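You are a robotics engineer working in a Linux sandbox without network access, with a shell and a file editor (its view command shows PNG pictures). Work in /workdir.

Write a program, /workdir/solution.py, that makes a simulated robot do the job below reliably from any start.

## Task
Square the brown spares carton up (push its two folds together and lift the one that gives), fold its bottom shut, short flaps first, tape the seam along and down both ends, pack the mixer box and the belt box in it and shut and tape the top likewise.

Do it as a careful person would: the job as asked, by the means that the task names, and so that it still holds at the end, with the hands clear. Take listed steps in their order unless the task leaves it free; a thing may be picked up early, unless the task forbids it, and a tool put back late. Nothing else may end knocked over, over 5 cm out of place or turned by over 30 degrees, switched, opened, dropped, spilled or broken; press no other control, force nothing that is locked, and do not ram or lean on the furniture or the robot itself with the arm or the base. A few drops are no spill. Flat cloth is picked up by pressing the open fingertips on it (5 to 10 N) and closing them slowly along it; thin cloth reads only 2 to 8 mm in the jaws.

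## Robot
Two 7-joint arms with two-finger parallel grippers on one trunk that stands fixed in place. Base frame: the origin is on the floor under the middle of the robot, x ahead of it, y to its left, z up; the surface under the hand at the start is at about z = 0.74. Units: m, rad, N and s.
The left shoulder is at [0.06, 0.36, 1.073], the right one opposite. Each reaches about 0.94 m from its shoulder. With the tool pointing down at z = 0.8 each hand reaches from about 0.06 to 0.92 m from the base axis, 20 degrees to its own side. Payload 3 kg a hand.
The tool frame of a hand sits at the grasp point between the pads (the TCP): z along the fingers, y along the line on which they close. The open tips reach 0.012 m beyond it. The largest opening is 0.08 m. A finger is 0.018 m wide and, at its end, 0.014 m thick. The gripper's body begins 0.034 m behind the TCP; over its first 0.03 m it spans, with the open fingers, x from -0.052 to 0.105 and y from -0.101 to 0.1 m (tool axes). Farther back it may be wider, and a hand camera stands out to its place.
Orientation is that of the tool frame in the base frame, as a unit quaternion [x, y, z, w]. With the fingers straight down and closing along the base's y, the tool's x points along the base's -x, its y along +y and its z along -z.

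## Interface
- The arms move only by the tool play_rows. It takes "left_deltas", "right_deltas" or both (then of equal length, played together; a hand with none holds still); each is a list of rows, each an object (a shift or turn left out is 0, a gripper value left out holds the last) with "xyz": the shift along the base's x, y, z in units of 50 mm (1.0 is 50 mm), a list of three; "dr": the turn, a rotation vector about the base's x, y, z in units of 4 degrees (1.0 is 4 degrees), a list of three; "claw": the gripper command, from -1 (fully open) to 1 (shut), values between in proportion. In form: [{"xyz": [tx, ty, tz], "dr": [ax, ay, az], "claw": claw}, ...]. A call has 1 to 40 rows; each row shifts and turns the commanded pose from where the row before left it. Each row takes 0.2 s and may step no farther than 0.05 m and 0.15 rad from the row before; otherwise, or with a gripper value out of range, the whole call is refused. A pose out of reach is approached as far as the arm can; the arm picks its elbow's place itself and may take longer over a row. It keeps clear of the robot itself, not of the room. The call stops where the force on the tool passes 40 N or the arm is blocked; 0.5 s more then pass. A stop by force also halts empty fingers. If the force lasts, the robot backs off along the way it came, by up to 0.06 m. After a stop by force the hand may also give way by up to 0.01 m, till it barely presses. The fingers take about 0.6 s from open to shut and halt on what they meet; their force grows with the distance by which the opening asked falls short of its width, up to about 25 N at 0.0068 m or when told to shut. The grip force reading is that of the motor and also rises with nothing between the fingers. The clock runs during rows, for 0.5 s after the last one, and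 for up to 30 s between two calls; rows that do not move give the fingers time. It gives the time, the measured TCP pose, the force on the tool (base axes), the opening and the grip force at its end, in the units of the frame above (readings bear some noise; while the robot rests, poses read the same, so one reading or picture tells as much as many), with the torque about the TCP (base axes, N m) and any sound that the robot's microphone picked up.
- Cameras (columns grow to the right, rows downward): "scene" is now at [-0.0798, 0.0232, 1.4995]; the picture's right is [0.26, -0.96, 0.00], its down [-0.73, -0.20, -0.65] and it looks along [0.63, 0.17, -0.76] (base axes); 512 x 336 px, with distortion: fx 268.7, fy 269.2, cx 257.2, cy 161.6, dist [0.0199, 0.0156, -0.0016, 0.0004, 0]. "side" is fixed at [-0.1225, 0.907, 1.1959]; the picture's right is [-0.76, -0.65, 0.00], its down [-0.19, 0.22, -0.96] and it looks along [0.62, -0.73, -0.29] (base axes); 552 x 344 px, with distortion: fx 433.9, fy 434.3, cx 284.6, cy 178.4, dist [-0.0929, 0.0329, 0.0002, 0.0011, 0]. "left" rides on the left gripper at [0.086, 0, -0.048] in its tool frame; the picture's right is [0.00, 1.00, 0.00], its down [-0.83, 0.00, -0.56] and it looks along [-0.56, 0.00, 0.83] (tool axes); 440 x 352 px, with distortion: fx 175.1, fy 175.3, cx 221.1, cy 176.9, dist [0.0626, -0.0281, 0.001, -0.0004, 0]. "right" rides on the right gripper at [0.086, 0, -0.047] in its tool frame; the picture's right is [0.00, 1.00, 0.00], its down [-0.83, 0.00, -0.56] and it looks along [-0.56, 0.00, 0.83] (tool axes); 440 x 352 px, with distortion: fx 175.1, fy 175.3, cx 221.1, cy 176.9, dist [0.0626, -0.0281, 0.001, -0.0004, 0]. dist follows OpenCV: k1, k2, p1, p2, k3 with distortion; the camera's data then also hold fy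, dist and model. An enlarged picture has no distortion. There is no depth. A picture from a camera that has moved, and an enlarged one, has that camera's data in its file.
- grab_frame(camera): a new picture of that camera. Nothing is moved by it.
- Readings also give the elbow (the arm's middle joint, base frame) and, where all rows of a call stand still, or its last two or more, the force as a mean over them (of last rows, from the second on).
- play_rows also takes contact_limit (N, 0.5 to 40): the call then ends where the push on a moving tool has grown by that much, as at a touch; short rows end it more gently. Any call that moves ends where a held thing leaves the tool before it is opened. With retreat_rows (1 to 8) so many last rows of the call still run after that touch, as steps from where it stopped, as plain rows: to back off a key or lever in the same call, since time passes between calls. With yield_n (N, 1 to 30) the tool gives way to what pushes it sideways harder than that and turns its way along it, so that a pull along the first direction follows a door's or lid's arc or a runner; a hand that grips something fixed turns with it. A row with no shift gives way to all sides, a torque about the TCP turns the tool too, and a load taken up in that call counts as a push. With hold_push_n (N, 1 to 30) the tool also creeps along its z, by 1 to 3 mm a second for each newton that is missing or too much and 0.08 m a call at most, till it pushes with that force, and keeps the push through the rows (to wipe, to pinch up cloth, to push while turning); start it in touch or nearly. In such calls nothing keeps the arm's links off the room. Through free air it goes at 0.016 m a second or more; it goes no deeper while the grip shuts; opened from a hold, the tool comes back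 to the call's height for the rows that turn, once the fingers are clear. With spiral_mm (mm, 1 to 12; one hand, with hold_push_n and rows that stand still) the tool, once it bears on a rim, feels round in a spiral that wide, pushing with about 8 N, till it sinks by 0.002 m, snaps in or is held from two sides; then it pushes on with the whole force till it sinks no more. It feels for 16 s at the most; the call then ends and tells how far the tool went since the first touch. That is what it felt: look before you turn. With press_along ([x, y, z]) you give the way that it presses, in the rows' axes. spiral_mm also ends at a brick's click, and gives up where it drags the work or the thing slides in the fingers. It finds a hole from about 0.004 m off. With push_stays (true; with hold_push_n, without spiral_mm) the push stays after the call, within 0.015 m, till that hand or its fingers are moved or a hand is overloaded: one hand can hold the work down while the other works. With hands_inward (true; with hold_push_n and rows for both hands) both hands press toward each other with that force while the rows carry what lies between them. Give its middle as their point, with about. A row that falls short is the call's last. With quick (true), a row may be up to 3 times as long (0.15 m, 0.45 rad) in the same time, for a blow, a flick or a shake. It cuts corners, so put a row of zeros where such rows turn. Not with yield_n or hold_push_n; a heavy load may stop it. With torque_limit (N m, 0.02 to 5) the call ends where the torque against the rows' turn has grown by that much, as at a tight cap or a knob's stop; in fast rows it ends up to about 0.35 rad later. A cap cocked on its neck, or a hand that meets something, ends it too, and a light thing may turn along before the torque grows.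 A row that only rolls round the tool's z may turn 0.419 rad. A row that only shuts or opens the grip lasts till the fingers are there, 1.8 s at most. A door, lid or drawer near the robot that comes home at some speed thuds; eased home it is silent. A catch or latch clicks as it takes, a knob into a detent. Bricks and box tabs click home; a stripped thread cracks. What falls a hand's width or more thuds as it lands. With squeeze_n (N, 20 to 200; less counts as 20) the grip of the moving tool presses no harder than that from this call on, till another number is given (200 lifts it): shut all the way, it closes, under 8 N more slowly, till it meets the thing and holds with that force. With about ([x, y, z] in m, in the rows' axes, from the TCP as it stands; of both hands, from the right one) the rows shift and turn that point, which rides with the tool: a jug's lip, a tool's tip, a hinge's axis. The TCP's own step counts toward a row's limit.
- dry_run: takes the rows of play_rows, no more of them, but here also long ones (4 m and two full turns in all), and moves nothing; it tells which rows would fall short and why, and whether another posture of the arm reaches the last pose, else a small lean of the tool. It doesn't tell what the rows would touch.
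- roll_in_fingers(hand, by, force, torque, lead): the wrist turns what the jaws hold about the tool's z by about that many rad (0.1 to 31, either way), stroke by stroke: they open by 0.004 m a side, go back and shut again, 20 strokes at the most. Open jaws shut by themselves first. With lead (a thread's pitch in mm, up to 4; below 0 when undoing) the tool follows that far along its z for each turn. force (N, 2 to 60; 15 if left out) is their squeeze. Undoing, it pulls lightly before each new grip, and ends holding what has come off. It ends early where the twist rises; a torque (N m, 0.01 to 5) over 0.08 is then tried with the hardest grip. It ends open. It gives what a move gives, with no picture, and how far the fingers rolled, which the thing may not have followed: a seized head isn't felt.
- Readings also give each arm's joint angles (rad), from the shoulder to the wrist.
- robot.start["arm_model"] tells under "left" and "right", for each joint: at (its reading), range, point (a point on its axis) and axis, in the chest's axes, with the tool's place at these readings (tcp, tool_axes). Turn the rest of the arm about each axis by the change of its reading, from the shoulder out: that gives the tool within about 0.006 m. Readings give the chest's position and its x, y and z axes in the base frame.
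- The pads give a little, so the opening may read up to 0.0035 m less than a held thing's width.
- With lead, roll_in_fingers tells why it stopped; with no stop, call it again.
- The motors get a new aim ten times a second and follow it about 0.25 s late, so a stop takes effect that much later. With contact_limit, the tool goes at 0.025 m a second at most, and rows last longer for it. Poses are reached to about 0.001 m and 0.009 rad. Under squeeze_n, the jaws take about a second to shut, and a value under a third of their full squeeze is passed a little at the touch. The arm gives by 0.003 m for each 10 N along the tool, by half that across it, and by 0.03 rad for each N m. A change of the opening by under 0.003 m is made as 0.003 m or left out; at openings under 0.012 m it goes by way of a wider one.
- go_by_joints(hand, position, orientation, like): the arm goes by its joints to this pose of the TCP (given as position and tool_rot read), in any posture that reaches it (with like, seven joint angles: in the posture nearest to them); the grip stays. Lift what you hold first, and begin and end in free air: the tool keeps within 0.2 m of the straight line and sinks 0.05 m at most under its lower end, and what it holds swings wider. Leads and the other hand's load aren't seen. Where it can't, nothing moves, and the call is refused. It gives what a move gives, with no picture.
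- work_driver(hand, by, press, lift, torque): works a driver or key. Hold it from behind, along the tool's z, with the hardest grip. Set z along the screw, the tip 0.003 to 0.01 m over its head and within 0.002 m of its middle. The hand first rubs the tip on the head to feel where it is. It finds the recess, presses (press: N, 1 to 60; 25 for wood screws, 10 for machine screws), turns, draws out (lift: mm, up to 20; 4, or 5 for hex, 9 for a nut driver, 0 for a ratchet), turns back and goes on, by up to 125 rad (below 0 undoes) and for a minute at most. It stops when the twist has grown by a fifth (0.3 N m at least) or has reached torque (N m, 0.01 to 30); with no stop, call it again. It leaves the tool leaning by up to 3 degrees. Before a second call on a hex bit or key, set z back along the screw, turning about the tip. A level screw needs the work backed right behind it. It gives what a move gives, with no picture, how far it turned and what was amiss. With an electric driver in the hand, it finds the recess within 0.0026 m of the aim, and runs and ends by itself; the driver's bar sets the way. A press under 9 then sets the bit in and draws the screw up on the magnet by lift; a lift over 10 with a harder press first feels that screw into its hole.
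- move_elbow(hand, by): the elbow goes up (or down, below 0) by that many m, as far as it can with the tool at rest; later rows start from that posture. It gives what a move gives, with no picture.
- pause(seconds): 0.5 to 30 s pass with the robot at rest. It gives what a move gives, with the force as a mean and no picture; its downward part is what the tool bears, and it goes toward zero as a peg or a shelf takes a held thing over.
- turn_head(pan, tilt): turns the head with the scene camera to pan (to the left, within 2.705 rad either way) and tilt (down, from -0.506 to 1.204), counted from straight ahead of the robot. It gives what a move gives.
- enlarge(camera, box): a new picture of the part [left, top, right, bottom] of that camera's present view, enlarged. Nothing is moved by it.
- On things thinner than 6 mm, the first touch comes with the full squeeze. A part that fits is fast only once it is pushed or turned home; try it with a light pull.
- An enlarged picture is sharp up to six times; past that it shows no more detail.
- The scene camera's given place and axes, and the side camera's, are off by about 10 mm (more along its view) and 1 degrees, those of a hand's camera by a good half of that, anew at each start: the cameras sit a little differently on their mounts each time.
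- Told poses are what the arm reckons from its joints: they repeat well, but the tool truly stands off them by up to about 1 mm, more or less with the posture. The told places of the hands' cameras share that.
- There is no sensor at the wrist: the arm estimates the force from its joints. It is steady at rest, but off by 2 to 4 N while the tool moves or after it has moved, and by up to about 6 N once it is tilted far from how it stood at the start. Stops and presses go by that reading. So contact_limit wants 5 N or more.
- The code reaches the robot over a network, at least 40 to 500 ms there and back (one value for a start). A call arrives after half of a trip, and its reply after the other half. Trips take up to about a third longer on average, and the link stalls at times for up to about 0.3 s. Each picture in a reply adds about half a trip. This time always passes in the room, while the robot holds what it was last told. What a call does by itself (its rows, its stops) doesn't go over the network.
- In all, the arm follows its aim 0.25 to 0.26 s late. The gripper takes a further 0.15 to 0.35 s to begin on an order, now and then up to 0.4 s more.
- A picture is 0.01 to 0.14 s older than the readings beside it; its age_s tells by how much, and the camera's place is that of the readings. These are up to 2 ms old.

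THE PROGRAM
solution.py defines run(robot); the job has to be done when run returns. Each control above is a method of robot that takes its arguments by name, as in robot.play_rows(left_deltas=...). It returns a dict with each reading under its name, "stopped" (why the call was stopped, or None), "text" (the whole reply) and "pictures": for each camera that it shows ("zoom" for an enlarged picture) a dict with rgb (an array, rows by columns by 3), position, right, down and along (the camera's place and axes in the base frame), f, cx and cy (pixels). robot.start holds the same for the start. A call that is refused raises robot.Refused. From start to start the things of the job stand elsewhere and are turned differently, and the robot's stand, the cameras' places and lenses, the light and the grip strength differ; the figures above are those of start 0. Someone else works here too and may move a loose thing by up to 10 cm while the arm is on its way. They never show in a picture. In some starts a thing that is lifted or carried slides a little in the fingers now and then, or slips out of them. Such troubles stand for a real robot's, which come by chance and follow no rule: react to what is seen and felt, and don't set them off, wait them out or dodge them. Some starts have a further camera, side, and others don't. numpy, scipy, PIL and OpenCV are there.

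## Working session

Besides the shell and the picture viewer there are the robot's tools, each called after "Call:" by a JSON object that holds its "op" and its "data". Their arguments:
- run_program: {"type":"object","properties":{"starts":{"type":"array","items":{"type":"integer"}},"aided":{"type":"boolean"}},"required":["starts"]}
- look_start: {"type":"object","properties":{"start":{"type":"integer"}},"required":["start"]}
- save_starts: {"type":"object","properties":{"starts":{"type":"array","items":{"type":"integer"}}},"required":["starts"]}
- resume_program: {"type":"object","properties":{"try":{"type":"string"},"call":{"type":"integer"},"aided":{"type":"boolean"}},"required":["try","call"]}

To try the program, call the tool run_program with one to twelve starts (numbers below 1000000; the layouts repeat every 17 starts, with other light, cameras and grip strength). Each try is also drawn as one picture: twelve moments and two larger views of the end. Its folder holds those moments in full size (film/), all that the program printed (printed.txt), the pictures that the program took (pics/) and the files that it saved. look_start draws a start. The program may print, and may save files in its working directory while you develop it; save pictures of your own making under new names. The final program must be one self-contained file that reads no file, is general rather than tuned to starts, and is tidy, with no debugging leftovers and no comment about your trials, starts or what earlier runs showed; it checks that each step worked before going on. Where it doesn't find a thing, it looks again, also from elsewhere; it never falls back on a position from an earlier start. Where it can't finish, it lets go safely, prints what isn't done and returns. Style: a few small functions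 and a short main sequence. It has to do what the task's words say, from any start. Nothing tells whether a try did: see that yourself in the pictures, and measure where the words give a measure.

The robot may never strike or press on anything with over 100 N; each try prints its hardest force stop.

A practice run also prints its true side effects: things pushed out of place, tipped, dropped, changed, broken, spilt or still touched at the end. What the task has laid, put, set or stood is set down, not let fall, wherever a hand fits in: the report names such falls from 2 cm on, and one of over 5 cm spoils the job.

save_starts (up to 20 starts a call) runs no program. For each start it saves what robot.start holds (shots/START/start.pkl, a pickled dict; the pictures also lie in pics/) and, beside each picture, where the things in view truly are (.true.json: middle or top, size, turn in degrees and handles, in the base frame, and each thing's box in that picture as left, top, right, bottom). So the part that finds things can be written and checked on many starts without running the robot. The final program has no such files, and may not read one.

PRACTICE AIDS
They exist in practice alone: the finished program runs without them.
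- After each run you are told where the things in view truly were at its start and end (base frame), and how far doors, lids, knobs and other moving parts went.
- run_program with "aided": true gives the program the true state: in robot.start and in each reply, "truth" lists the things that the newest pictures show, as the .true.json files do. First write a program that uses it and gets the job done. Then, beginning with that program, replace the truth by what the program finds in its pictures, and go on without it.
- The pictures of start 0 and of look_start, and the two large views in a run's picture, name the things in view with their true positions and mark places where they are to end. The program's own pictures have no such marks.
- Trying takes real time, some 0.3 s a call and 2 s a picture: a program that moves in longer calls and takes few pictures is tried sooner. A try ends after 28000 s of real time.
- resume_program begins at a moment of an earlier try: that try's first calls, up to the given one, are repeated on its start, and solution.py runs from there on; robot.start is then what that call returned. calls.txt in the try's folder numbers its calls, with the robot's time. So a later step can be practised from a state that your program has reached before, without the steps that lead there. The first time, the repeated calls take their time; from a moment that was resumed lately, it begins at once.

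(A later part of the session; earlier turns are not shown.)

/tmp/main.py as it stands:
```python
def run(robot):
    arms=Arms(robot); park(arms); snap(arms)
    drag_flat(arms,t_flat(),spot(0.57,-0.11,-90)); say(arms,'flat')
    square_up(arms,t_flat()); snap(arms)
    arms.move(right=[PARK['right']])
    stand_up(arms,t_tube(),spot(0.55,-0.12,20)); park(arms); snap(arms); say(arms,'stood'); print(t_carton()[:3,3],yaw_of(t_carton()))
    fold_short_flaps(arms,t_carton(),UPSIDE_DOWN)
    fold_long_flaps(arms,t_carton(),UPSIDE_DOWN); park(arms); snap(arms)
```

```bash
cd /workdir; ls; cat core.py eyes.py
```

```text
__pycache__
aid.py
chroma.py
core.py
eyes.py
kin.py
last.sh
layouts.py
lg.sh
lib0.py
main.py
mk.sh
mont.py
off.py
old
pics
reach.py
rs.sh
runs
shots
skills.py
solution.py
start0
t.py
vis.py
vtest.py
vtest2.py
"""Squares up a flat carton, shuts and tapes its bottom, packs two boxes in it, and shuts and tapes its top.

Lengths are in metres and angles in degrees. Poses are 4 x 4 matrices in the base frame.
"""
from collections import namedtuple
from functools import partial
from itertools import islice

import cv2
import numpy as np
from scipy.optimize import least_squares
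from scipy.spatial.transform import Rotation
from scipy.stats import siegelslopes

X, Y, Z = np.eye(3)
HANDS = ("left", "right")
TABLE = 0.74
LENGTH, WIDTH, WALL, FLAP, CARD = 0.22, 0.15, 0.102, 0.075, 0.003
UPSIDE_DOWN, UPRIGHT = 0.176, 0.102     # height of the standing carton's rim


class Trouble(Exception):
    """A step did not work."""


# Geometry

def cs(angle):
    return np.cos(np.radians(angle)), np.sin(np.radians(angle))


def wrap(angle, period=360):
    return (angle + period / 2) % period - period / 2


def shift(x=0.0, y=0.0, z=0.0):
    T = np.eye(4)
    T[:3, 3] = x, y, z
    return T


def turn(axis, angle):
    T = np.eye(4)
    T[:3, :3] = Rotation.from_rotvec(np.radians(angle) * axis).as_matrix()
    return T


def spot(x, y, yaw):
    """A frame on the table top."""
    return shift(x, y, TABLE) @ turn(Z, yaw)


def yaw_of(T):
    return np.degrees(np.arctan2(T[1, 0], T[0, 0]))


def facing(T, yaw):
    """The frame or its half turn, whichever is nearer to this yaw."""
    return T @ turn(Z, 180 * (abs(wrap(yaw_of(T) - yaw)) > 90))


def raised(T, height):
    """The pose moved straight up to at least this height over the table."""
    return shift(z=max(0, TABLE + height - T[2, 3])) @ T


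def tips(x, y, z, camera, lean=0.0):
    """The tool pointing down with its fingertips at x, y, z, its camera on the bearing
    `camera`, and leaning toward the camera by `lean`."""
    return shift(x, y, z) @ turn(Z, camera) @ turn(Y, lean) @ turn(X, 180) @ shift(z=-0.012)


def step_between(A, B):
    return B[:3, 3] - A[:3, 3], Rotation.from_matrix(B[:3, :3] @ A[:3, :3].T).as_rotvec()


def distance(A, B):
    return np.linalg.norm(B[:3, 3] - A[:3, 3])


def way_between(A, B):
    """Frames on the table that lead from A to B."""
    d, r = step_between(A, B)
    return [shift(*(k * d)) @ A @ turn(Z, k * np.degrees(r[2])) for k in np.linspace(0, 1, 9)[1:]]


# Moving

PARK = {"left": tips(0.5, 0.24, 1.08, 180), "right": tips(0.5, -0.44, 1.08, 180)}
POSTURE = {"left": [-0.14, -0.2, -0.12, 2.3, 0.0, 1.0, -0.25], "right": [-0.1, -0.2, -0.08, 2.3, 0.0, 1.0, -0.18]}


class Arms:
    """Moves the hands through absolute poses, and knows where each took what it holds."""

    def __init__(self, robot):
        self.robot, self.now, self.sounds, self.taken_at = robot, dict(robot.start), "", {}
        self.aim = {hand: self.pose(hand) for hand in HANDS}

    def call(self, control, **arguments):
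        try:
            reply = getattr(self.robot, control)(**arguments)
        except self.robot.Refused as refusal:
            raise Trouble(str(refusal))
        self.now.update(reply)
        self.sounds += str(reply.get("heard") or "")
        return reply

    def pose(self, hand):
        T = shift(*self.now[hand + "_position"])
        T[:3, :3] = Rotation.from_quat(self.now[hand + "_tool_rot"]).as_matrix()
        return T

    def rows(self, paths, step, swing):
        rows = {hand: [] for hand in paths}
        for i in range(max(map(len, paths.values()))):
            goals = {hand: path[min(i, len(path) - 1)] for hand, path in paths.items()}
            steps = {hand: step_between(self.aim[hand], goal) for hand, goal in goals.items()}
            n = 1 + int(max(max(np.linalg.norm(d) / step, np.linalg.norm(r) / swing) for d, r in steps.values()))
            for hand, (d, r) in steps.items():
                rows[hand] += [{"xyz": list(d / n / 0.05), "dr": list(np.degrees(r) / n / 4)} for _ in range(n)]
            self.aim.update(goals)
        return rows

    def move(self, step=0.04, swing=0.13, gap=None, settle=0, touch=None, **paths):
        """Takes each hand named through its poses. With `touch` it may end early, at that force."""
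        rows = self.rows(paths, step, swing)
        for played in rows.values():
            played += [{"xyz": [0, 0, 0]} for _ in range(settle)]
            if gap is not None:
                played[0]["claw"] = 1 - gap / 0.04
        for i in range(0, len(played), 40):
            part = {hand + "_deltas": rows[hand][i:i + 40] for hand in rows}
            reply = self.call("play_rows", **part, **({"contact_limit": touch} if touch else {}))
            if reply["stopped"]:
                break
        off = max(distance(self.aim[hand], self.pose(hand)) for hand in rows)
        if reply["stopped"] or off > (0.004 if "short" in reply["text"] else 0.02):
            self.aim.update({hand: self.pose(hand) for hand in rows})
            if not (touch and reply["stopped"]):
                raise Trouble(reply["stopped"] or "a pose was out of reach")

    def both(self, frames, path, **options):
        """The left hand follows the path, the right one its image half a turn about the frame's z."""
        frames = np.reshape(frames, (-1, 4, 4))
        self.move(left=[F @ T for F in frames for T in path], right=[F @ turn(Z, 180) @ T for F in frames for T in path], **options)

    def jaws(self, hand, gap):
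        self.call("play_rows", **{hand + "_deltas": [{"claw": 1 - gap / 0.04}]})

    def holds(self, hand):
        return hand in self.taken_at and self.now[hand + "_finger_gap"] > 0.001

    def grip(self, hand, width):
        self.jaws(hand, 0)
        if not max(0.001, width - 0.005) < self.now[hand + "_finger_gap"] < width + 0.003:
            raise Trouble("the grip missed")
        self.taken_at[hand] = self.aim[hand]

    def set_down(self, hand, goal, gap):
        """Lowers what the hand holds till it stands, and lets go of it."""
        self.move(touch=7, **{hand: [shift(z=-0.003) @ goal]})
        if distance(self.pose(hand), goal) > 0.016 and self.holds(hand):
            raise Trouble("something is in the way of setting down")
        self.jaws(hand, gap)
        del self.taken_at[hand]

    def put_back(self, hand, place):
        high = max(0.26, self.pose(hand)[2, 3] - TABLE)
        self.move(**{hand: [raised(self.aim[hand], high), raised(place, high), shift(z=0.03) @ place]})
        self.set_down(hand, place, 0.075)

    def park(self):
        self.move(**{hand: [raised(self.aim[hand], 0.3), PARK[hand]] for hand in HANDS})
        for hand in HANDS:
            if np.abs(np.subtract(self.now[hand + "_joint angles"], POSTURE[hand])).max() > 0.35:
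                self.call("go_by_joints", hand=hand, position=list(PARK[hand][:3, 3]), orientation=[0, 1, 0, 0], like=POSTURE[hand])

    def let_go(self):
        """After trouble: returns what is held to where it was, and draws the hands back."""
        def draw_back(hand):
            self.aim[hand] = self.pose(hand)
            if self.holds(hand):
                self.put_back(hand, self.taken_at[hand])
            self.taken_at.pop(hand, None)
            self.jaws(hand, 0.075)
            self.move(step=0.02, **{hand: [self.aim[hand] @ shift(z=-0.05), raised(self.aim[hand] @ shift(z=-0.05), 0.3)]})

        for action in [partial(draw_back, hand) for hand in sorted(HANDS, key=self.holds)] + [self.park]:
            try:
                action()
            except Trouble as trouble:
                print("While drawing back:", trouble)


# Seeing: things are models of convex parts whose outline is fitted to the edges of their paint on the table.

PAINTS = {"table": (0, 0), "grey": (0.3, -0.3), "card": (0.54, -0.66), "tape": (0.74, -1.08), "red": (1.25, -0.38),
          "teal": (-0.7, -0.27), "purple": (0.42, 0.45), "green": (-0.25, -0.39), "yellow": (0.45, -1.15)}


def block(xs, ys, zs):
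    return np.array([(x, y, z, 1) for x in xs for y in ys for z in zs])


def both_ways(half):
    return -half, half


def flat_shape():
    def layers(x, y):
        return np.vstack([block([-x], both_ways(y), [0, 0.0055]), block([0.035], both_ways(y), [0]),
                          block([-0.035], both_ways(y), [0.013]), block([x], both_ways(y), [0.005, 0.013])])
    return [layers(0.1867, WALL / 2), layers(0.183, 0.1265)]


def tube_shape(skew):
    c, s = cs(skew)
    xs, ys = np.array(both_ways(LENGTH / 2 + CARD)), both_ways(WALL / 2 + FLAP)
    return [np.vstack([block(xs, ys, [0]), block(xs + WIDTH * s, ys, [WIDTH * c + 2 * CARD])])]


def carton_shape(rim, skew, *flaps):
    """The standing carton; the flaps' angles, inward from upright: far, near, left, right."""
    parts = [block(both_ways(LENGTH / 2 + CARD), both_ways(WIDTH / 2 + CARD), [0, rim])]
    for angle, side, (out, half) in zip(flaps, (0, 180, 90, 270), [(LENGTH, WIDTH)] * 2 + [(WIDTH, LENGTH)] * 2):
        crease = turn(Z, side) @ shift(out / 2, 0, rim - 0.004 * (out == LENGTH)) @ turn(Y, -angle)
        parts.append(block([0, CARD], both_ways(half / 2 - 0.002), [0, FLAP + 0.004 * (out == LENGTH)]) @ crease.T)
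    return [part + np.outer(part[:, 1], [np.radians(skew), 0, 0, 0]) for part in parts]


def gun_shape():
    roll = [block([0.129 + 0.054 * c], [0.026 + 0.054 * s], [0.004, 0.054]) for c, s in map(cs, range(0, 360, 15))]
    return [np.vstack(roll), block([-0.059, 0.07], both_ways(0.0115), [0.015, 0.041])]


class Thing:
    """What is looked for. Its shape may depend on angles, each given as (usual, tolerance)."""

    def __init__(self, name, paints, shape, angles=(), yaw=-90):
        self.name, self.paints, self.shape, self.yaw = name, paints, shape, yaw
        self.usual, self.tolerance = np.reshape(angles, (-1, 2)).T
        self.parts = shape(*self.usual)
        self.corners = np.vstack(self.parts)
        self.size = np.ptp(self.corners[:, :3], axis=0)


def box(name, paints, length, width, height):
    return Thing(name, paints, lambda: [block(both_ways(length / 2), both_ways(width / 2), [0, height])])


def standing(rim, short, long, play=25):
    return Thing("carton", ["card", "tape"], partial(carton_shape, rim), [(0, 9)] + [(short, 25)] * 2 + [(long, play)] * 2, 0)


FLAT = Thing("flat carton", ["card"], flat_shape)
TUBE = Thing("squared carton", ["card"], tube_shape, [(0, 9)])
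ON_END = box("carton", ["card", "tape"], WIDTH + 2 * CARD, UPSIDE_DOWN + CARD, LENGTH + 2 * CARD)
GUN = Thing("tape gun", ["red", "tape"], gun_shape)
MIXER = box("mixer box", ["teal"], 0.13, 0.05, 0.038)
BELT = box("belt box", ["purple"], 0.1, 0.054, 0.034)
Seen = namedtuple("Seen", "thing pose angles views cover outline")


class View:
    """An enlarged picture, with each pixel's paint judged against the colour of the table."""

    def __init__(self, camera, picture, fixes):
        self.camera, self.fixes, self.f, self.middle = camera, fixes, picture["f"], np.array([picture["cx"], picture["cy"]])
        self.told = np.vstack([np.column_stack([picture[k] for k in ("right", "down", "along", "position")]), [0, 0, 0, 1]])
        self.light = cv2.GaussianBlur(np.float32(picture["rgb"]), (0, 0), 0.8) + 4
        self.tint = np.log(self.light[..., ::2] / self.light[..., 1:2])
        red, blue = self.tint[..., 0], self.tint[..., 1]
        bluish = (blue - red > 0.2) & (np.abs(blue + red) < 0.3)
        self.tint -= np.median(self.tint[bluish], axis=0) if bluish.mean() > 0.02 else np.float32([-0.28, 0.29])
        self.paint = np.argmin([((self.tint - tint) ** 2).sum(-1) for tint in np.float32(list(PAINTS.values()))], axis=0)

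    def frame(self):
        fix = self.fixes[self.camera]
        T = shift(*fix[:3])
        T[:3, :3] = cv2.Rodrigues(fix[3:])[0]
        return self.told @ T

    def pixels(self, points):
        x, y, z, _ = np.linalg.solve(self.frame(), np.transpose(points))
        return self.middle + self.f * np.stack([x, y], -1) / np.maximum(z, 0.02)[..., None]

    def ground(self, pixels, height=0.0):
        T = self.frame()
        rays = (pixels - self.middle) / self.f @ T[:3, :2].T + T[:3, 2]
        return T[:2, 3] + rays[..., :2] * (TABLE + height - T[2, 3]) / np.minimum(rays[..., 2:], -0.01)

    def mask(self, *paints):
        return np.uint8(np.isin(self.paint, [list(PAINTS).index(paint) for paint in paints]))

    def hulls(self, parts, pose):
        return [p[cv2.convexHull(np.float32(p), returnPoints=False)[:, 0]] for p in (self.pixels(part @ pose.T) for part in parts)]

    def silhouette(self, parts, pose):
        mask = np.zeros(self.paint.shape, np.uint8)
        for hull in self.hulls(parts, pose):
            cv2.fillConvexPoly(mask, np.int32(np.round(hull)), 1)
        return mask

    def mean(self, image, parts, pose):
        return cv2.mean(image, self.silhouette(parts, pose))[0]

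    def edges(self, paints):
        """The points, finer than a pixel, where these paints end on the table, and the way inward at each."""
        def nearby(mask):
            mask = np.float32(cv2.erode(mask, np.ones((3, 3))))
            weight = cv2.GaussianBlur(mask, (0, 0), 2.5)
            return cv2.GaussianBlur(self.tint * mask[..., None], (0, 0), 2.5) / (weight[..., None] + 1e-9), weight > 0.03

        (outer, by_table), (inner, by_thing) = nearby(self.mask("table")), nearby(self.mask(*paints))
        share = ((self.tint - outer) * (inner - outer)).sum(-1) / (((inner - outer) ** 2).sum(-1) + 1e-9) - 0.5
        slope = np.dstack(np.gradient(share)[::-1])
        steep = np.linalg.norm(slope, axis=-1)
        at = by_table & by_thing & (steep > 0.1) & (np.abs(share) < 0.5 * steep)
        inward = slope[at] / steep[at, None]
        return np.argwhere(at)[:, ::-1] - inward * (share[at] / steep[at])[:, None], inward

    def misses(self, points, parts, pose):
        """How far each point lies outside the outline of the parts, in metres."""
        def outside(hull):
            normals = (np.roll(hull, -1, 0) - hull) @ [[0, -1], [1, 0]]
            normals /= np.linalg.norm(normals, axis=1, keepdims=True) + 1e-9
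            return (points @ normals.T - (hull * normals).sum(1)).max(1)

        return np.min([outside(hull) for hull in self.hulls(parts, pose)], axis=0) * self.scale(pose)

    def scale(self, pose):
        return np.linalg.solve(self.told, pose[:, 3])[2] / self.f

    def along(self, edges, parts, pose, band):
        """Those edge points that lie near the outline and face the same way."""
        points, inward = edges
        off, inner = self.misses(points, parts, pose), self.misses(points + inward, parts, pose)
        return points[(np.abs(off) < band) & (off - inner > 0.6 * self.scale(pose))][::2]

    def guesses(self, thing):
        """Rough poses of the thing, at the largest patches of its paint."""
        x, y = self.ground(np.dstack(np.indices(self.paint.shape)[::-1]), thing.size[2] / 2).transpose(2, 0, 1)
        paint = np.float32(self.mask(*thing.paints) * ((x > 0.15) & (x < 1.0) & (np.abs(y) < 0.8)))
        for _ in range(3):
            seed = np.unravel_index(np.argmax(cv2.GaussianBlur(paint, (0, 0), 0.2 * self.f * thing.size[1])), paint.shape)
            tries = []
            for yaw in range(0, 360, 10):
                pose = spot(x[seed], y[seed], yaw) @ shift(*-thing.corners[:, :2].mean(0))
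                shape = self.silhouette(thing.parts, pose)
                left, top, wide, high = cv2.boundingRect(shape)
                match = cv2.filter2D(paint - 0.5 * self.mask("table"), -1, np.float32(shape[top:top + high, left:left + wide]),
                                     anchor=(0, 0), borderType=cv2.BORDER_CONSTANT)
                match[np.hypot(*(np.indices(paint.shape) - [[[top]], [[left]]])) > max(wide, high) / 2] = 0
                _, best, _, corner = cv2.minMaxLoc(match)
                moved = self.ground(np.add(seed[::-1], corner) - [left, top], thing.size[2] / 2) - [x[seed], y[seed]]
                tries.append((best, shift(*moved) @ pose))
            best, pose = max(tries, key=lambda pair: pair[0])
            if best > 15:
                yield pose
            paint[self.silhouette(thing.parts, pose) > 0] = 0


def fit(thing, views, guess, fixes=None):
    """The pose with which the thing's outline meets its edges, or None if it does not.
    Given the fixes, it also learns how the cameras sit on their mounts."""
    edges, count, cameras = [view.edges(thing.paints) for view in views], len(thing.usual), list(fixes or ())

    def unpack(p):
        for i, camera in enumerate(cameras):
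            fixes[camera] = 0.01 * p[3 + count + 6 * i:][:6]
        parts = thing.shape(*thing.usual + thing.tolerance * p[3:3 + count] / 3)
        return parts, guess @ shift(0.01 * p[0], 0.01 * p[1]) @ turn(Z, 3 * p[2])

    def misses(p, points):
        model = unpack(p)
        return np.concatenate([view.misses(some, *model) for view, some in zip(views, points)])

    def errors(p, points, soft):
        off = misses(p, points) / soft
        return np.concatenate([0.3 * np.sign(off) * np.sqrt(np.log1p(off ** 2)), 0.1 * p[:3], p[3:]])

    p = np.concatenate([np.zeros(3 + count)] + [100 * fixes[camera] for camera in cameras])
    for soft, band in ((0.015, 0.05), (0.004, 0.025), (0.001, 0.02)):
        points = [view.along(some, *unpack(p), band) for view, some in zip(views, edges)]
        p = least_squares(errors, p, args=(points, soft), max_nfev=40, ftol=1e-5).x
    close, (parts, pose) = np.abs(misses(p, points)) < 0.003, unpack(p)
    hollow = np.mean([view.mean(view.mask("table"), parts, pose) for view in views])
    cover = sum(((2.0 * view.mask(*thing.paints) - 1) * view.silhouette(parts, pose)).sum() for view in views)
    border = sum(cv2.morphologyEx(view.silhouette(parts, pose), cv2.MORPH_GRADIENT, np.ones((3, 3))).sum() for view in views)
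    fit.note = (int(close.sum()), round(float(close.mean()), 2), round(float(hollow), 3), int(cover), round(float(4 * close.sum() / (border + 1)), 2)); fit.last = pose, thing.usual + thing.tolerance * p[3:3 + count] / 3
    if close.sum() > 30 and close.mean() > 0.6 and hollow < 0.08 and np.all(np.abs(p[3:3 + count]) < 3):
        return Seen(thing, pose, thing.usual + thing.tolerance * p[3:3 + count] / 3, views, cover, 4 * close.sum() / border)


def showing(seen, cameras, part, paint):
    """The share of this part of a thing that has this paint. Tape is glossy, so it is judged against the card round it."""
    def mask(view):
        card = np.median(view.tint[view.silhouette(seen.thing.parts, seen.pose) > 0], axis=0)
        return np.uint8((view.tint - card) @ [1, -0.3] > 0.08) if paint == "tape" else view.mask(paint)

    return max(view.mean(mask(view), [part], seen.pose) for view in seen.views if view.camera in cameras)


class Worker(Arms):
    """The arms with their cameras."""
    BENCH = block([0.2, 1.0], [-0.75, 0.6], [TABLE])

    def __init__(self, robot):
        super().__init__(robot)
        self.fixes, self.whole, self.places = {camera: np.zeros(6) for camera in ("scene",) + HANDS}, None, {}

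    def look(self, camera, points=BENCH):
        """A picture: with the head's camera, of these points."""
        high, wide = self.robot.start["pictures"][camera]["rgb"].shape[:2]
        box = np.array([0, 0, wide, high])
        if camera == "scene":
            if self.whole is None:
                self.call("turn_head", pan=-0.1, tilt=0.85)
                self.whole = View(camera, self.call("grab_frame", camera=camera)["pictures"][camera], self.fixes)
            pixels = self.whole.pixels(points)
            box = np.clip([pixels.min(0) - 12, pixels.max(0) + 12], 0, [wide, high]).ravel()
        return View(camera, self.call("enlarge", camera=camera, box=[int(n) for n in box])["pictures"]["zoom"], self.fixes)

    def look_round(self, pose, viewpoints):
        """Pictures from both hands, at each pair of viewpoints over the pose."""
        views = []
        for pair in viewpoints:
            self.move(settle=1, **{hand: [spot(*pose[:2, 3], 0) @ T] for hand, T in zip(HANDS, pair)})
            views += [self.look(hand) for hand in HANDS]
        return views

    def sightings(self, thing):
        """Rough poses of the thing, from the head and then from the hands, each with a picture."""
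        for camera in self.fixes:
            view = self.look(camera)
            for guess in view.guesses(thing):
                yield guess, self.look(camera, thing.corners @ guess.T) if camera == "scene" else view

    def find(self, thing):
        for guess, view in self.sightings(thing):
            seen = fit(thing, [view], guess)
            if seen and seen.outline > 0.3:
                return seen
        raise Trouble("the %s is not to be seen" % thing.name)

    def confirm(self, thing, pose, camera="scene"):
        """A last look before touching, as things may have been moved. The arms may hide much."""
        view = self.look(camera, thing.corners @ pose.T)
        seen = fit(thing, [view], pose)
        if distance(seen.pose, pose) > 0.015 if seen else view.mean(view.mask("table"), thing.parts, pose) > 0.08:
            raise Trouble("the %s is not where it was" % thing.name)
        return seen.pose if seen else pose

    def find_flat(self):
        """Finds the flat carton, with its slots toward -x, and sets the cameras right on it."""
        slots = [block([-0.04, -0.03], [side * 0.06, side * 0.12], [0.01]) for side in (-1, 1)]
        for guess, view in self.sightings(FLAT):
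            views = self.look_round(guess, [(tips(0, 0.13, 0.27, 90), tips(0, -0.13, 0.27, 270)),
                                            (tips(-0.07, 0.15, 0.22, 170), tips(-0.07, -0.15, 0.22, 190))])
            self.park()
            view, before = self.look("scene", FLAT.corners @ guess.T), dict(self.fixes)
            seen = fit(FLAT, views + [view], guess, self.fixes)
            if seen:
                pose = min(seen.pose, seen.pose @ turn(Z, 180), key=lambda T: view.mean(view.light, slots, T))
                seen = fit(FLAT, views + [view], pose, self.fixes)
            if seen and fit(FLAT, [view], seen.pose):
                return seen
            self.fixes.update(before)
        raise Trouble("the flat carton is not to be seen")

    def find_carton(self, *things):
        """Measures the carton with all three cameras, and tells which of these it is; in doubt, the first."""
        for camera in self.fixes:
            view = self.look(camera)
            guesses = {thing: facing(guess, thing.yaw) for thing in things for guess in islice(view.guesses(thing), 1)}
            if not guesses:
                continue
            views = [self.look("scene", np.vstack([thing.corners @ guess.T for thing, guess in guesses.items()]))]
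            views += self.look_round([*guesses.values()][0], [(tips(0.08, 0.16, 0.35, 60, 12), tips(0, -0.17, 0.35, 270, 12))])
            self.park()
            found = list(filter(None, (fit(thing, views, guess) for thing, guess in guesses.items())))
            if found:
                return max(found, key=lambda seen: seen.cover * (1.02 if seen.thing is things[0] else 1))
        raise Trouble("the carton is not as it should be")
```

```bash
cd /workdir; cat skills.py main.py
```

```text
# Making room

def reach(hand, pose):
    return np.hypot(pose[0, 3] - 0.06, pose[1, 3] - (0.36 if hand == "left" else -0.36))


def free_table(worker, *movable):
    """A test of whether a patch of the table is bare, but for these things."""
    view = worker.look("scene")
    free = view.mask("table")
    for seen in movable:
        free |= cv2.dilate(view.silhouette(seen.thing.parts, seen.pose), np.ones((7, 7)))
    return lambda pose, xs, ys: view.mean(free, [block(xs, ys, [0])], pose) > 0.995


def pick(worker, hand, thing, pose, hold, width):
    """Grips a loose thing, `hold` being the tool's pose in its frame. Returns where the thing was."""
    worker.move(gap=0.08, settle=1, **{hand: [raised(pose @ hold, 0.3), raised(pose @ hold, 0.1)]})
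    pose = worker.confirm(thing, pose, hand)
    worker.move(touch=8, settle=1, **{hand: [raised(pose @ hold, 0.08), pose @ hold]})
    if distance(worker.pose(hand), pose @ hold) > 0.005:
        raise Trouble("the fingers met the " + thing.name)
    worker.grip(hand, width)
    return pose


def set_aside(worker, thing, line):
    """Carries a box to the left of the line, low over the table."""
    seen = worker.find(thing)
    if seen.pose[1, 3] > line:
        return
    pose, free = seen.pose, free_table(worker, seen)
    hand, bearing, yaw, lean = ("left", 110, 90, 0) if reach("left", pose) < 0.77 else ("right", 200, 270, 15)
    goals = [spot(x, line + y, yaw) for x in np.arange(0.34, 0.73, 0.02) for y in (0.06, 0.04, 0.02, 0.1, 0.14)]
    goals = [goal for goal in goals if reach(hand, goal) < 0.75 and free(goal, both_ways(thing.size[0] / 2 + 0.01), both_ways(0.07))]
    if not goals:
        raise Trouble("there is no room for the " + thing.name)
    goal = min(goals, key=lambda T: abs(T[0, 3] - pose[0, 3]) + 2 * abs(T[1, 3] - line - 0.06))
    if hand == "right":
        worker.move(left=[shift(-0.05, 0.38) @ PARK["left"]])
    hold = tips(0, 0, thing.size[2] - 0.02, 0, lean)
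    pose = pick(worker, hand, thing, facing(pose, bearing), hold, thing.size[1])
    worker.move(step=0.02, **{hand: [shift(z=0.047) @ T @ hold for T in [pose] + way_between(pose, goal)]})
    worker.set_down(hand, goal @ hold, 0.08)
    worker.park()


def drag_flat(worker, flat, goal):
    """Slides the flat carton toward the goal under the fingertips of both hands."""
    start = facing(flat, -60)
    change = np.clip(wrap(yaw_of(goal) - yaw_of(flat)), -135 - yaw_of(start), 15 - yaw_of(start))
    way, press = way_between(start, spot(*goal[:2, 3], yaw_of(start) + change)), lambda z: tips(-0.12, 0, z, 180)
    worker.both(start, [press(0.12), press(0.06)], gap=0.06)
    worker.confirm(FLAT, flat)
    worker.both(start, [press(0.018)], step=0.02)
    worker.both(start, [press(0.0045)], step=0.004, settle=2)
    worker.both(way, [press(0.0045)], step=0.015, swing=0.06, settle=2)
    worker.both(way[-1], [press(0.1)])
    worker.park()


def make_room(worker):
    """Chooses where to work, clear of the gun and of what stands behind, and takes the flat carton there."""
    worker.park()
    flat = worker.find_flat()
    gun_side = (GUN.corners @ worker.find(GUN).pose.T)[:, 1].max()
    boxes = sorted(map(worker.find, (MIXER, BELT)), key=lambda seen: -seen.pose[1, 3])
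    free, y = free_table(worker, flat, *boxes), max(-0.11, gun_side + 0.15)
    x = next((x for x in np.arange(0.555, 0.46, -0.005) if free(spot(x, y, 0), (0, 0.245), both_ways(0.12))), 0.46)
    worker.places["carton"] = spot(x, y, -10)
    goal = spot(min(0.55, x + 0.065), max(-0.13, gun_side + 0.235), -90)
    for seen in boxes:
        persist(worker, set_aside, seen.thing, goal[1, 3] + 0.31)
    for _ in range(5):
        if distance(flat.pose, goal) < 0.02 and abs(wrap(yaw_of(flat.pose) + 90)) < 5:
            return flat
        drag_flat(worker, flat.pose, goal)
        flat = worker.find_flat()
    raise Trouble("the flat carton does not slide")


# Squaring up and turning the carton

def square_up(worker, flat):
    """Pushes the two folds together, lifts the one that gives, and bends the carton past square so that it rests square."""
    base = flat.pose @ shift(-(LENGTH + WIDTH) / 2)

    def stop(inward, z=0.0015):
        return base @ tips(inward - 0.009, 0, z, 180)

    def behind(angle):
        return stop(0.002 - max(0, 0.043 - 0.059 / np.tan(np.radians(angle))))

    def lifter(angle, inward=0.0, lean=0.0, press=0.0):
        c, s = cs(angle)
        fold = shift(LENGTH + (WIDTH - press) * c - inward, 0, CARD + (WIDTH - press) * s)
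        return base @ fold @ tips(0, 0, 0, 0, -lean) @ shift(0.009 + 0.003 * min(1, angle / 60), 0, 0.007 if angle else 0.0015)

    beside = lifter(0, -0.012)
    worker.move(left=[stop(-0.012, 0.12), stop(-0.012, 0.05)], right=[raised(beside, 0.13), raised(beside, 0.06)], gap=0.06)
    worker.confirm(FLAT, flat.pose)
    worker.move(left=[stop(-0.012, 0.018)], right=[shift(z=0.017) @ beside], step=0.02)
    worker.move(left=[stop(-0.012), stop(0.012)], right=[beside, lifter(0, 0.012)], step=0.004, settle=2)
    stages = [(7, 0.012, 0), (12, 0.008, 0), (20, 0.005, 0), (28, 0.003, 5), (36, 0.002, 10), (45, 0.002, 15)]
    worker.move(left=[stop(inward) for _, inward, _ in stages], right=[lifter(*stage) for stage in stages], step=0.005)
    stages = [(52, 20, 0), (60, 25, 0), (70, 32, 0), (80, 40, 0.001), (85, 45, 0.002), (90, 45, 0.004)]
    worker.move(left=[behind(angle) for angle, _, _ in stages],
                right=[lifter(angle, 0.002, lean, press) for angle, lean, press in stages], step=0.006, settle=2)
    worker.move(left=[stop(-0.05, 0.008), stop(-0.06, 0.05), stop(-0.19, 0.15)])
    worker.move(right=[lifter(angle, 0, 45, 0.005) for angle in (95, 102, 110, 118, 125, 130, 135)], step=0.008)
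    worker.call("pause", seconds=15)
    back = [(130, 0.005), (125, 0.005), (118, 0.004), (110, 0.003), (102, 0.002), (95, 0), (90, -0.004), (88, -0.02), (88, -0.08)]
    worker.move(right=[lifter(angle, min(0, press / 2), 45, press) for angle, press in back], step=0.01)


def swing_up(worker, carton, yaw, lean):
    """Stands the lying carton on its far end, at the work place, by its upper near flap."""
    lying, (_, long, high) = carton.pose, carton.thing.size
    hold = shift(0, 0.016 - long / 2, (high - CARD) / 2) @ turn(X, -90) @ turn(Z, 180) @ turn(Y, -lean)
    grasp = lying @ shift(z=high / 2) @ hold
    worker.move(left=[shift(z=0.08) @ grasp @ shift(z=-0.06), grasp @ shift(z=-0.045)], gap=0.05)
    worker.confirm(carton.thing, lying)
    worker.move(left=[grasp], step=0.02)
    worker.grip("left", CARD)
    across, way = step_between(lying, worker.places["carton"])[0], []
    for k in np.linspace(0, 1, 10):
        c, s = cs(90 * k)
        middle = shift(*(k * across)) @ lying @ shift(z=0.015 + (long * s + high * c) / 2)
        way.append(middle @ turn(Z, k * (yaw - yaw_of(lying))) @ turn(X, -90 * k) @ hold)
    worker.move(left=way, step=0.025, swing=0.1, settle=2)
    worker.set_down("left", shift(z=-0.015) @ way[-1], 0.05)
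    worker.move(left=[shift(z=0.08) @ way[-1]])


def lay_on_end(worker, carton):
    """Gives the carton a quarter turn between the two hands, its taped bottom going to the far side."""
    long, high = LENGTH + 2 * CARD, UPSIDE_DOWN + CARD

    def hand(side, angle, out, up=0.0):
        c, s = cs(angle)
        middle = carton.pose @ shift(z=up + (high * c + long * s) / 2) @ turn(Y, angle)
        return middle @ shift(-0.05, 0, 0.055) @ turn(Y, -40) @ tips(0, side * (WIDTH / 2 + CARD + out), 0, -side * 90, -87)

    def play(way, **options):
        worker.move(left=[hand(1, *q) for q in way], right=[hand(-1, *q) for q in way], **options)

    play([(0, 0.06, 0.12), (0, 0.04)], gap=0.04)
    worker.confirm(carton.thing, carton.pose)
    play([(0, 0.018)])
    play([(0, -0.003)], step=0.004, settle=2)
    play([(angle, -0.003, 0.01) for angle in range(0, 91, 10)], step=0.015, swing=0.08, settle=2)
    play([(90, -0.003)], step=0.004)
    play([(90, 0.02)], step=0.008)
    play([(90, 0.05, 0.03), (90, 0.06, 0.12)])


def shunt(worker, carton, rim):
    """Turns the carton between the fingers of both hands, so that the right arm can follow its seam."""
    def side(out, up=0.0):
        return tips(0, WIDTH / 2 + CARD + 0.008 + out, rim - 0.025 + up, 90, 25)

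    x, y = worker.places["carton"][:2, 3]
    goal = spot(carton.pose[0, 3], y, np.interp(x, [0.49, 0.55], [25, 20]))
    way = way_between(carton.pose, goal @ turn(Z, 4)) + [goal]
    worker.both(carton.pose, [side(0.025, 0.14)], gap=0.08)
    worker.confirm(carton.thing, carton.pose)
    worker.both(carton.pose, [side(0.025)])
    worker.both(carton.pose, [side(-0.002)], step=0.004, settle=2)
    worker.both(way, [side(-0.002)], step=0.01, swing=0.05, settle=2)
    worker.both(way[-1], [side(0.02)], step=0.008)
    worker.both(way[-1], [side(0.025, 0.12)])


# Flaps

def on_flap(crease, angle, along, lean, pad, face=1):
    """Where the fingertips' middle is, (outward, up), when they touch a flap `along` from its crease."""
    c, s = cs(angle)
    off = face * (pad * abs(cs(angle + lean)[0]) + (CARD if face > 0 else 0))
    return crease[0] - along * s + off * c, crease[1] + along * c + off * s


def on_long_flap(rim, angle, lean, face, off=0.0, up=0.0):
    y, z = on_flap((WIDTH / 2, rim), angle, 0.053, lean, 0.009, face)
    return tips(0, y + off, z + up, 90, lean)


def fold_short_flaps(worker, carton, rim):
    """Bends both far into the carton, so that they spring back to level."""
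    lean, frame = 12, carton.pose @ turn(Z, 180)

    def push(angle, out=0.0, up=0.0):
        x, z = on_flap((LENGTH / 2, rim - 0.004), angle, np.interp(angle, [10, 75], [0.064, 0.042]), lean, 0.007)
        return shift(x + out, 0, z + up) @ turn(Y, lean) @ shift(0.047) @ tips(0, 0, 0, 270)

    worker.both(frame, [push(0, 0.015, 0.05)], gap=0.08)
    worker.confirm(carton.thing, carton.pose)
    worker.both(frame, [push(0, 0.015)] + [push(angle) for angle in range(0, 91, 10)], step=0.01)
    worker.both(frame, [push(angle) for angle in (105, 120, 135, 148, 158)], step=0.008)
    worker.call("pause", seconds=5)
    worker.both(frame, [push(angle) for angle in (135, 110, 90)] + [push(80, 0.005, 0.01), push(80, 0.02, 0.11)], step=0.015)


def fold_long_flaps(worker, carton, rim):
    def push(angle, off=0.0, up=0.0):
        return on_long_flap(rim, angle, np.interp(angle, [-50, 0], [50, 32]), 1, off, up)

    start = carton.thing.usual[-1]
    worker.both(carton.pose, [push(start, 0.04, 0.09)], gap=0.06)
    worker.confirm(carton.thing, carton.pose)
    worker.both(carton.pose, [push(start, 0.04)])
    worker.both(carton.pose, [push(angle) for angle in np.arange(start, 91, 15)] + [push(95)], step=0.01, swing=0.08)
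    worker.call("pause", seconds=20)
    worker.both(carton.pose, [push(angle) for angle in (75, 60, 45)] + [push(30, 0.01), push(30, 0.02, 0.1)], step=0.015)


def spread_long_flaps(worker, carton):
    def push(angle, off=0.0, up=0.0):
        return on_long_flap(UPRIGHT, -angle, 22, -1, off, up)

    worker.both(carton.pose, [push(0, -0.018, 0.09)], gap=0.06)
    worker.confirm(carton.thing, carton.pose)
    worker.both(carton.pose, [push(0, -0.018)] + [push(angle) for angle in range(0, 106, 15)], step=0.01)
    worker.call("pause", seconds=3)
    worker.both(carton.pose, [push(angle) for angle in (80, 55, 35)] + [push(25, 0, 0.1)], step=0.015)


# Packing

def pack(worker, carton, thing, floor):
    """Sets a box across the middle of the carton, `floor` over the table."""
    hold = tips(0, 0, thing.size[2] - 0.014, 0, -12)
    pose = pick(worker, "left", thing, facing(worker.find(thing).pose, 110), hold, thing.size[1])
    goal = carton.pose @ shift(z=floor) @ turn(Z, 90) @ hold
    over = shift(z=0.205 - floor) @ goal
    worker.move(left=[shift(z=0.205) @ pose @ hold, over], settle=2)
    worker.confirm(carton.thing, carton.pose)
    worker.set_down("left", goal, 0.075)
    worker.move(left=[over], step=0.02)


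# Taping

GRIP_AT, HANDLE = 0.053, 0.022      # how far along the gun's handle it is held, and the handle's width
ROLLER = (0.235 - GRIP_AT, -0.0345)
END, TAIL = LENGTH / 2 + CARD, 0.046


def handle_in_hand(worker):
    """How the gun's handle lies in the right tool's frame, from its width in the hand camera's picture."""
    view, rows = worker.look("right"), np.arange(50, 210)
    patches = cv2.connectedComponents(cv2.morphologyEx(view.mask("red")[rows], cv2.MORPH_CLOSE, np.ones((3, 25))))[1]
    handle = patches == max(1, np.median(patches[:, int(view.middle[0])]))
    sides = [siegelslopes(side, rows) for side in (handle.argmax(1), handle.shape[1] - handle[:, ::-1].argmax(1))]
    left, right = (slope * rows + offset for slope, offset in sides)
    if min(right - left) < 30 or handle.sum() < 0.8 * sum(right - left):
        raise Trouble("the gun is not in the hand")
    points = np.stack([(left + right) / 2 - view.middle[0], rows - view.middle[1], 0 * rows + view.f, (right - left) / HANDLE])
    x, _, z, _ = np.linalg.solve(worker.pose("right"), view.frame() @ (points / points[3]))
    slope, offset = np.polyfit(x, z, 1)
    return shift(z=offset) @ turn(Y, -np.degrees(np.arctan(slope)))


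class Roller:
    """Moves the gun by the place of its roller, x along and z over the seam. The handle leans in the way of travel."""
    RADIUS = 0.0105

    def __init__(self, worker, lid, skew):
        self.worker, self.lid, self.skew, self.lever, self.slip = worker, lid, skew, np.array(ROLLER), np.eye(4)

    def in_tool(self):
        return self.slip @ shift(-self.lever[0], self.lever[1])

    def at(self, x, z, lean):
        roller = self.lid @ shift(x, 0, z) @ turn(Z, -self.skew) @ turn(Y, -lean) @ turn(X, -90) @ turn(Z, -90)
        return roller @ np.linalg.inv(self.in_tool())

    def place(self):
        return np.linalg.solve(self.lid, self.worker.pose("right") @ self.in_tool())[[0, 2], 3]

    def go(self, *places, **options):
        self.worker.move(right=[self.at(*place) for place in places], settle=2, **options)

    def press(self, x, z, lean, normal, **options):
        """Goes to the point x, z of the card and presses on it, against the give of the arm."""
        n, arm = np.array(cs(normal)), self.lever @ [cs(lean), cs(lean + 90)]
        force = 9.0 if normal == 90 else 6.5
        self.go((*([x, z] + self.RADIUS * n - force * (0.0005 * n + 0.02 * arm * (arm @ n))), lean), **options)

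    def bear(self, x, z, lean, normal):
        """Presses on the card and learns from it: a wall's place, or the gun's length."""
        n = np.array(cs(normal))
        for _ in range(4):
            self.press(x, z, lean, normal, step=0.003)
            off = (self.place() - [x, z]) @ n - self.RADIUS
            self.lid = self.lid @ shift(off * n[0])
            self.lever[0] += off * n[1]
            if abs(off) < 0.0012:
                return
        raise Trouble("the roller does not meet the carton")

    def catch(self):
        """Rolls up the far wall, starting anew and harder till the tape is heard to pay out."""
        self.worker.sounds = ""
        self.bear(END, -TAIL, -5, 0)
        for deeper in (0, 0.002, 0.004, 0.006):
            self.press(END - deeper, -TAIL, -5, 0, step=0.003)
            self.press(END - deeper, 0.01 - TAIL, -5, 0, step=0.003)
            if "rip" in self.worker.sounds:
                return self.press(END - deeper, 0, -5, 0, step=0.004)
            self.go((END + 0.02, 0.01 - TAIL, -5), (END + 0.02, -TAIL, -5), step=0.008)
        raise Trouble("the tape does not catch")

    def cut(self):
        """Tips the gun till its blade parts the tape."""
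        self.worker.sounds = ""
        for lean in range(46, 30, -3):
            c, s = cs(90 - lean)
            self.press(-END - max(0, 0.0255 * s - 0.013 * c - 0.012), -TAIL, lean, 180, swing=0.03)
            if "snap" in self.worker.sounds:
                break
        self.go((-END - 0.04, -TAIL, lean), step=0.005)

    def leave(self):
        x, z = self.place()
        back = self.lid @ shift(0.03 * np.sign(x) * (z < 0)) @ np.linalg.solve(self.lid, self.worker.aim["right"])
        self.worker.move(right=[back, shift(z=0.08 - min(z, 0.08)) @ back, self.at(np.clip(x, -0.05, 0.1), 0.1, 0)], step=0.03)


def run_tape(worker, roller):
    """The left hand holds the long flaps down while the gun runs up the far end, along the seam and down the near end."""
    clamp, steady = roller.lid @ tips(-0.06, 0, 0, 180, 12), roller.lid @ tips(0.02, 0.06, 0, 90, 35)
    roller.go((END + 0.027, 0.1, 0), (END + 0.027, 0.02, 0))
    worker.move(left=[shift(z=0.06) @ PARK["left"], shift(z=0.122) @ clamp, shift(z=0.057) @ clamp], gap=0.065)
    worker.move(left=[shift(z=-0.005) @ clamp], step=0.008, settle=2)
    roller.go((END + 0.024, -TAIL, -5), step=0.02)
    roller.catch()
    roller.go((END - 0.001, 0.006, -5), (END - 0.005, 0.01, -5), (END - 0.013, 0.0095, -5), (END - 0.02, 0.007, -5), step=0.003)
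    roller.bear(END - 0.023, 0, -5, 90)
    roller.press(0.07, 0, -5, 90, step=0.005)
    worker.move(left=[shift(z=0.062) @ clamp, shift(z=0.065) @ steady, shift(z=0.015) @ steady], step=0.03)
    worker.move(left=[shift(z=-0.002) @ steady], step=0.004, settle=2)
    roller.press(0.006 - END, 0, 0, 90, step=0.006)
    roller.go((-END - 0.004, 0.006, 15), (-END - 0.011, 0.001, 30), (-END - 0.0115, -0.006, 52), step=0.003, swing=0.04)
    roller.bear(-END, -0.012, 52, 180)
    roller.press(-END, -TAIL, 52, 180, step=0.004)
    roller.cut()


def tape_seam(worker, carton, rim):
    hold, roller = tips(GRIP_AT, 0, 0.015, 180), Roller(worker, carton.pose @ shift(z=rim + CARD), carton.angles[0])
    home = worker.places.setdefault("gun", pick(worker, "right", GUN, worker.find(GUN).pose, hold, HANDLE))
    gripped, grasp = handle_in_hand(worker), worker.aim["right"]
    worker.move(right=[shift(z=(rim + 0.16) * k * k) @ grasp for k in np.linspace(0.05, 1, 20)])
    roller.go((0.05, 0.1, 0), step=0.02, swing=0.08)
    roller.slip = handle_in_hand(worker) @ np.linalg.inv(gripped)
    worker.confirm(carton.thing, carton.pose)
    try:
        run_tape(worker, roller)
    finally:
        roller.leave()
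    worker.move(left=[shift(z=0.085) @ worker.aim["left"], PARK["left"]])
    worker.put_back("right", home @ hold)
    del worker.places["gun"]


# The job

Step = namedtuple("Step", "name action result marks", defaults=[()])   # marks: cameras, part, paint, least share


def persist(worker, action, *arguments):
    for tries_left in (2, 1, 0):
        try:
            return action(worker, *arguments)
        except Trouble as trouble:
            print("Trouble:", trouble)
            worker.let_go()
            if not tries_left:
                raise


def achieve(worker, carton, step):
    """Does the step till the carton is seen to be as it should."""
    for _ in range(4):
        either = step.result, carton.thing
        try:
            step.action(worker, carton)
            worker.park()
        except Trouble as trouble:
            print("Trouble:", trouble)
            worker.let_go()
            either = either if step.marks else either[::-1]
        carton = persist(worker, Worker.find_carton, *either)
        if carton.thing is step.result and all(showing(carton, *mark) > share for *mark, share in step.marks):
            return carton
    raise Trouble("it keeps failing")


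def shutting(end, rim, long):
    """The steps that shut one end, its long flaps standing at the angle `long`."""
    strip, top = both_ways(0.01), rim + CARD
    tape = [(["scene", *HANDS], block(both_ways(END - 0.01), strip, [top]), "tape", 0.8),
            (["scene"], block([-END], strip, [top - 0.03, top - 0.01]), "tape", 0.6),
            (["left"], block([END], strip, [top - 0.03, top - 0.01]), "tape", 0.4)]
    return [Step("fold the %s's short flaps" % end, partial(fold_short_flaps, rim=rim), standing(rim, 88, long)),
            Step("fold the %s's long flaps" % end, partial(fold_long_flaps, rim=rim), standing(rim, 88, 50)),
            Step("turn the carton for taping", partial(shunt, rim=rim), standing(rim, 88, 60, play=40)),
            Step("tape the " + end, partial(tape_seam, rim=rim), standing(rim, 90, 90), tape)]


def packing(thing, floor):
    mark = HANDS, thing.corners @ (shift(z=floor) @ turn(Z, 90)).T, thing.paints[0], 0.05
    return Step("pack the " + thing.name, partial(pack, thing=thing, floor=floor), standing(UPRIGHT, 0, -58), [mark])


def steps():
    return [Step("square the carton up", square_up, TUBE),
            Step("stand it bottom up", partial(swing_up, yaw=-10, lean=0), standing(UPSIDE_DOWN, 0, 0)),
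            *shutting("bottom", UPSIDE_DOWN, 0),
            Step("lay it on its end", lay_on_end, ON_END),
            Step("stand it upright", partial(swing_up, yaw=-100, lean=20), standing(UPRIGHT, 0, 0)),
            Step("spread the long flaps", spread_long_flaps, standing(UPRIGHT, 0, -58)),
            packing(MIXER, 2 * CARD),
            packing(BELT, 2 * CARD + MIXER.size[2]),
            *shutting("top", UPRIGHT, -58)]


def run(robot):
    worker, left = Worker(robot), steps()
    try:
        carton = persist(worker, make_room)
        while left:
            carton = achieve(worker, carton, left[0])
            left.pop(0)
        print("The carton is packed, shut and taped.")
    except Trouble as trouble:
        worker.let_go()
        print("Not done (%s): %s." % (trouble, "; ".join(step.name for step in left)))
```

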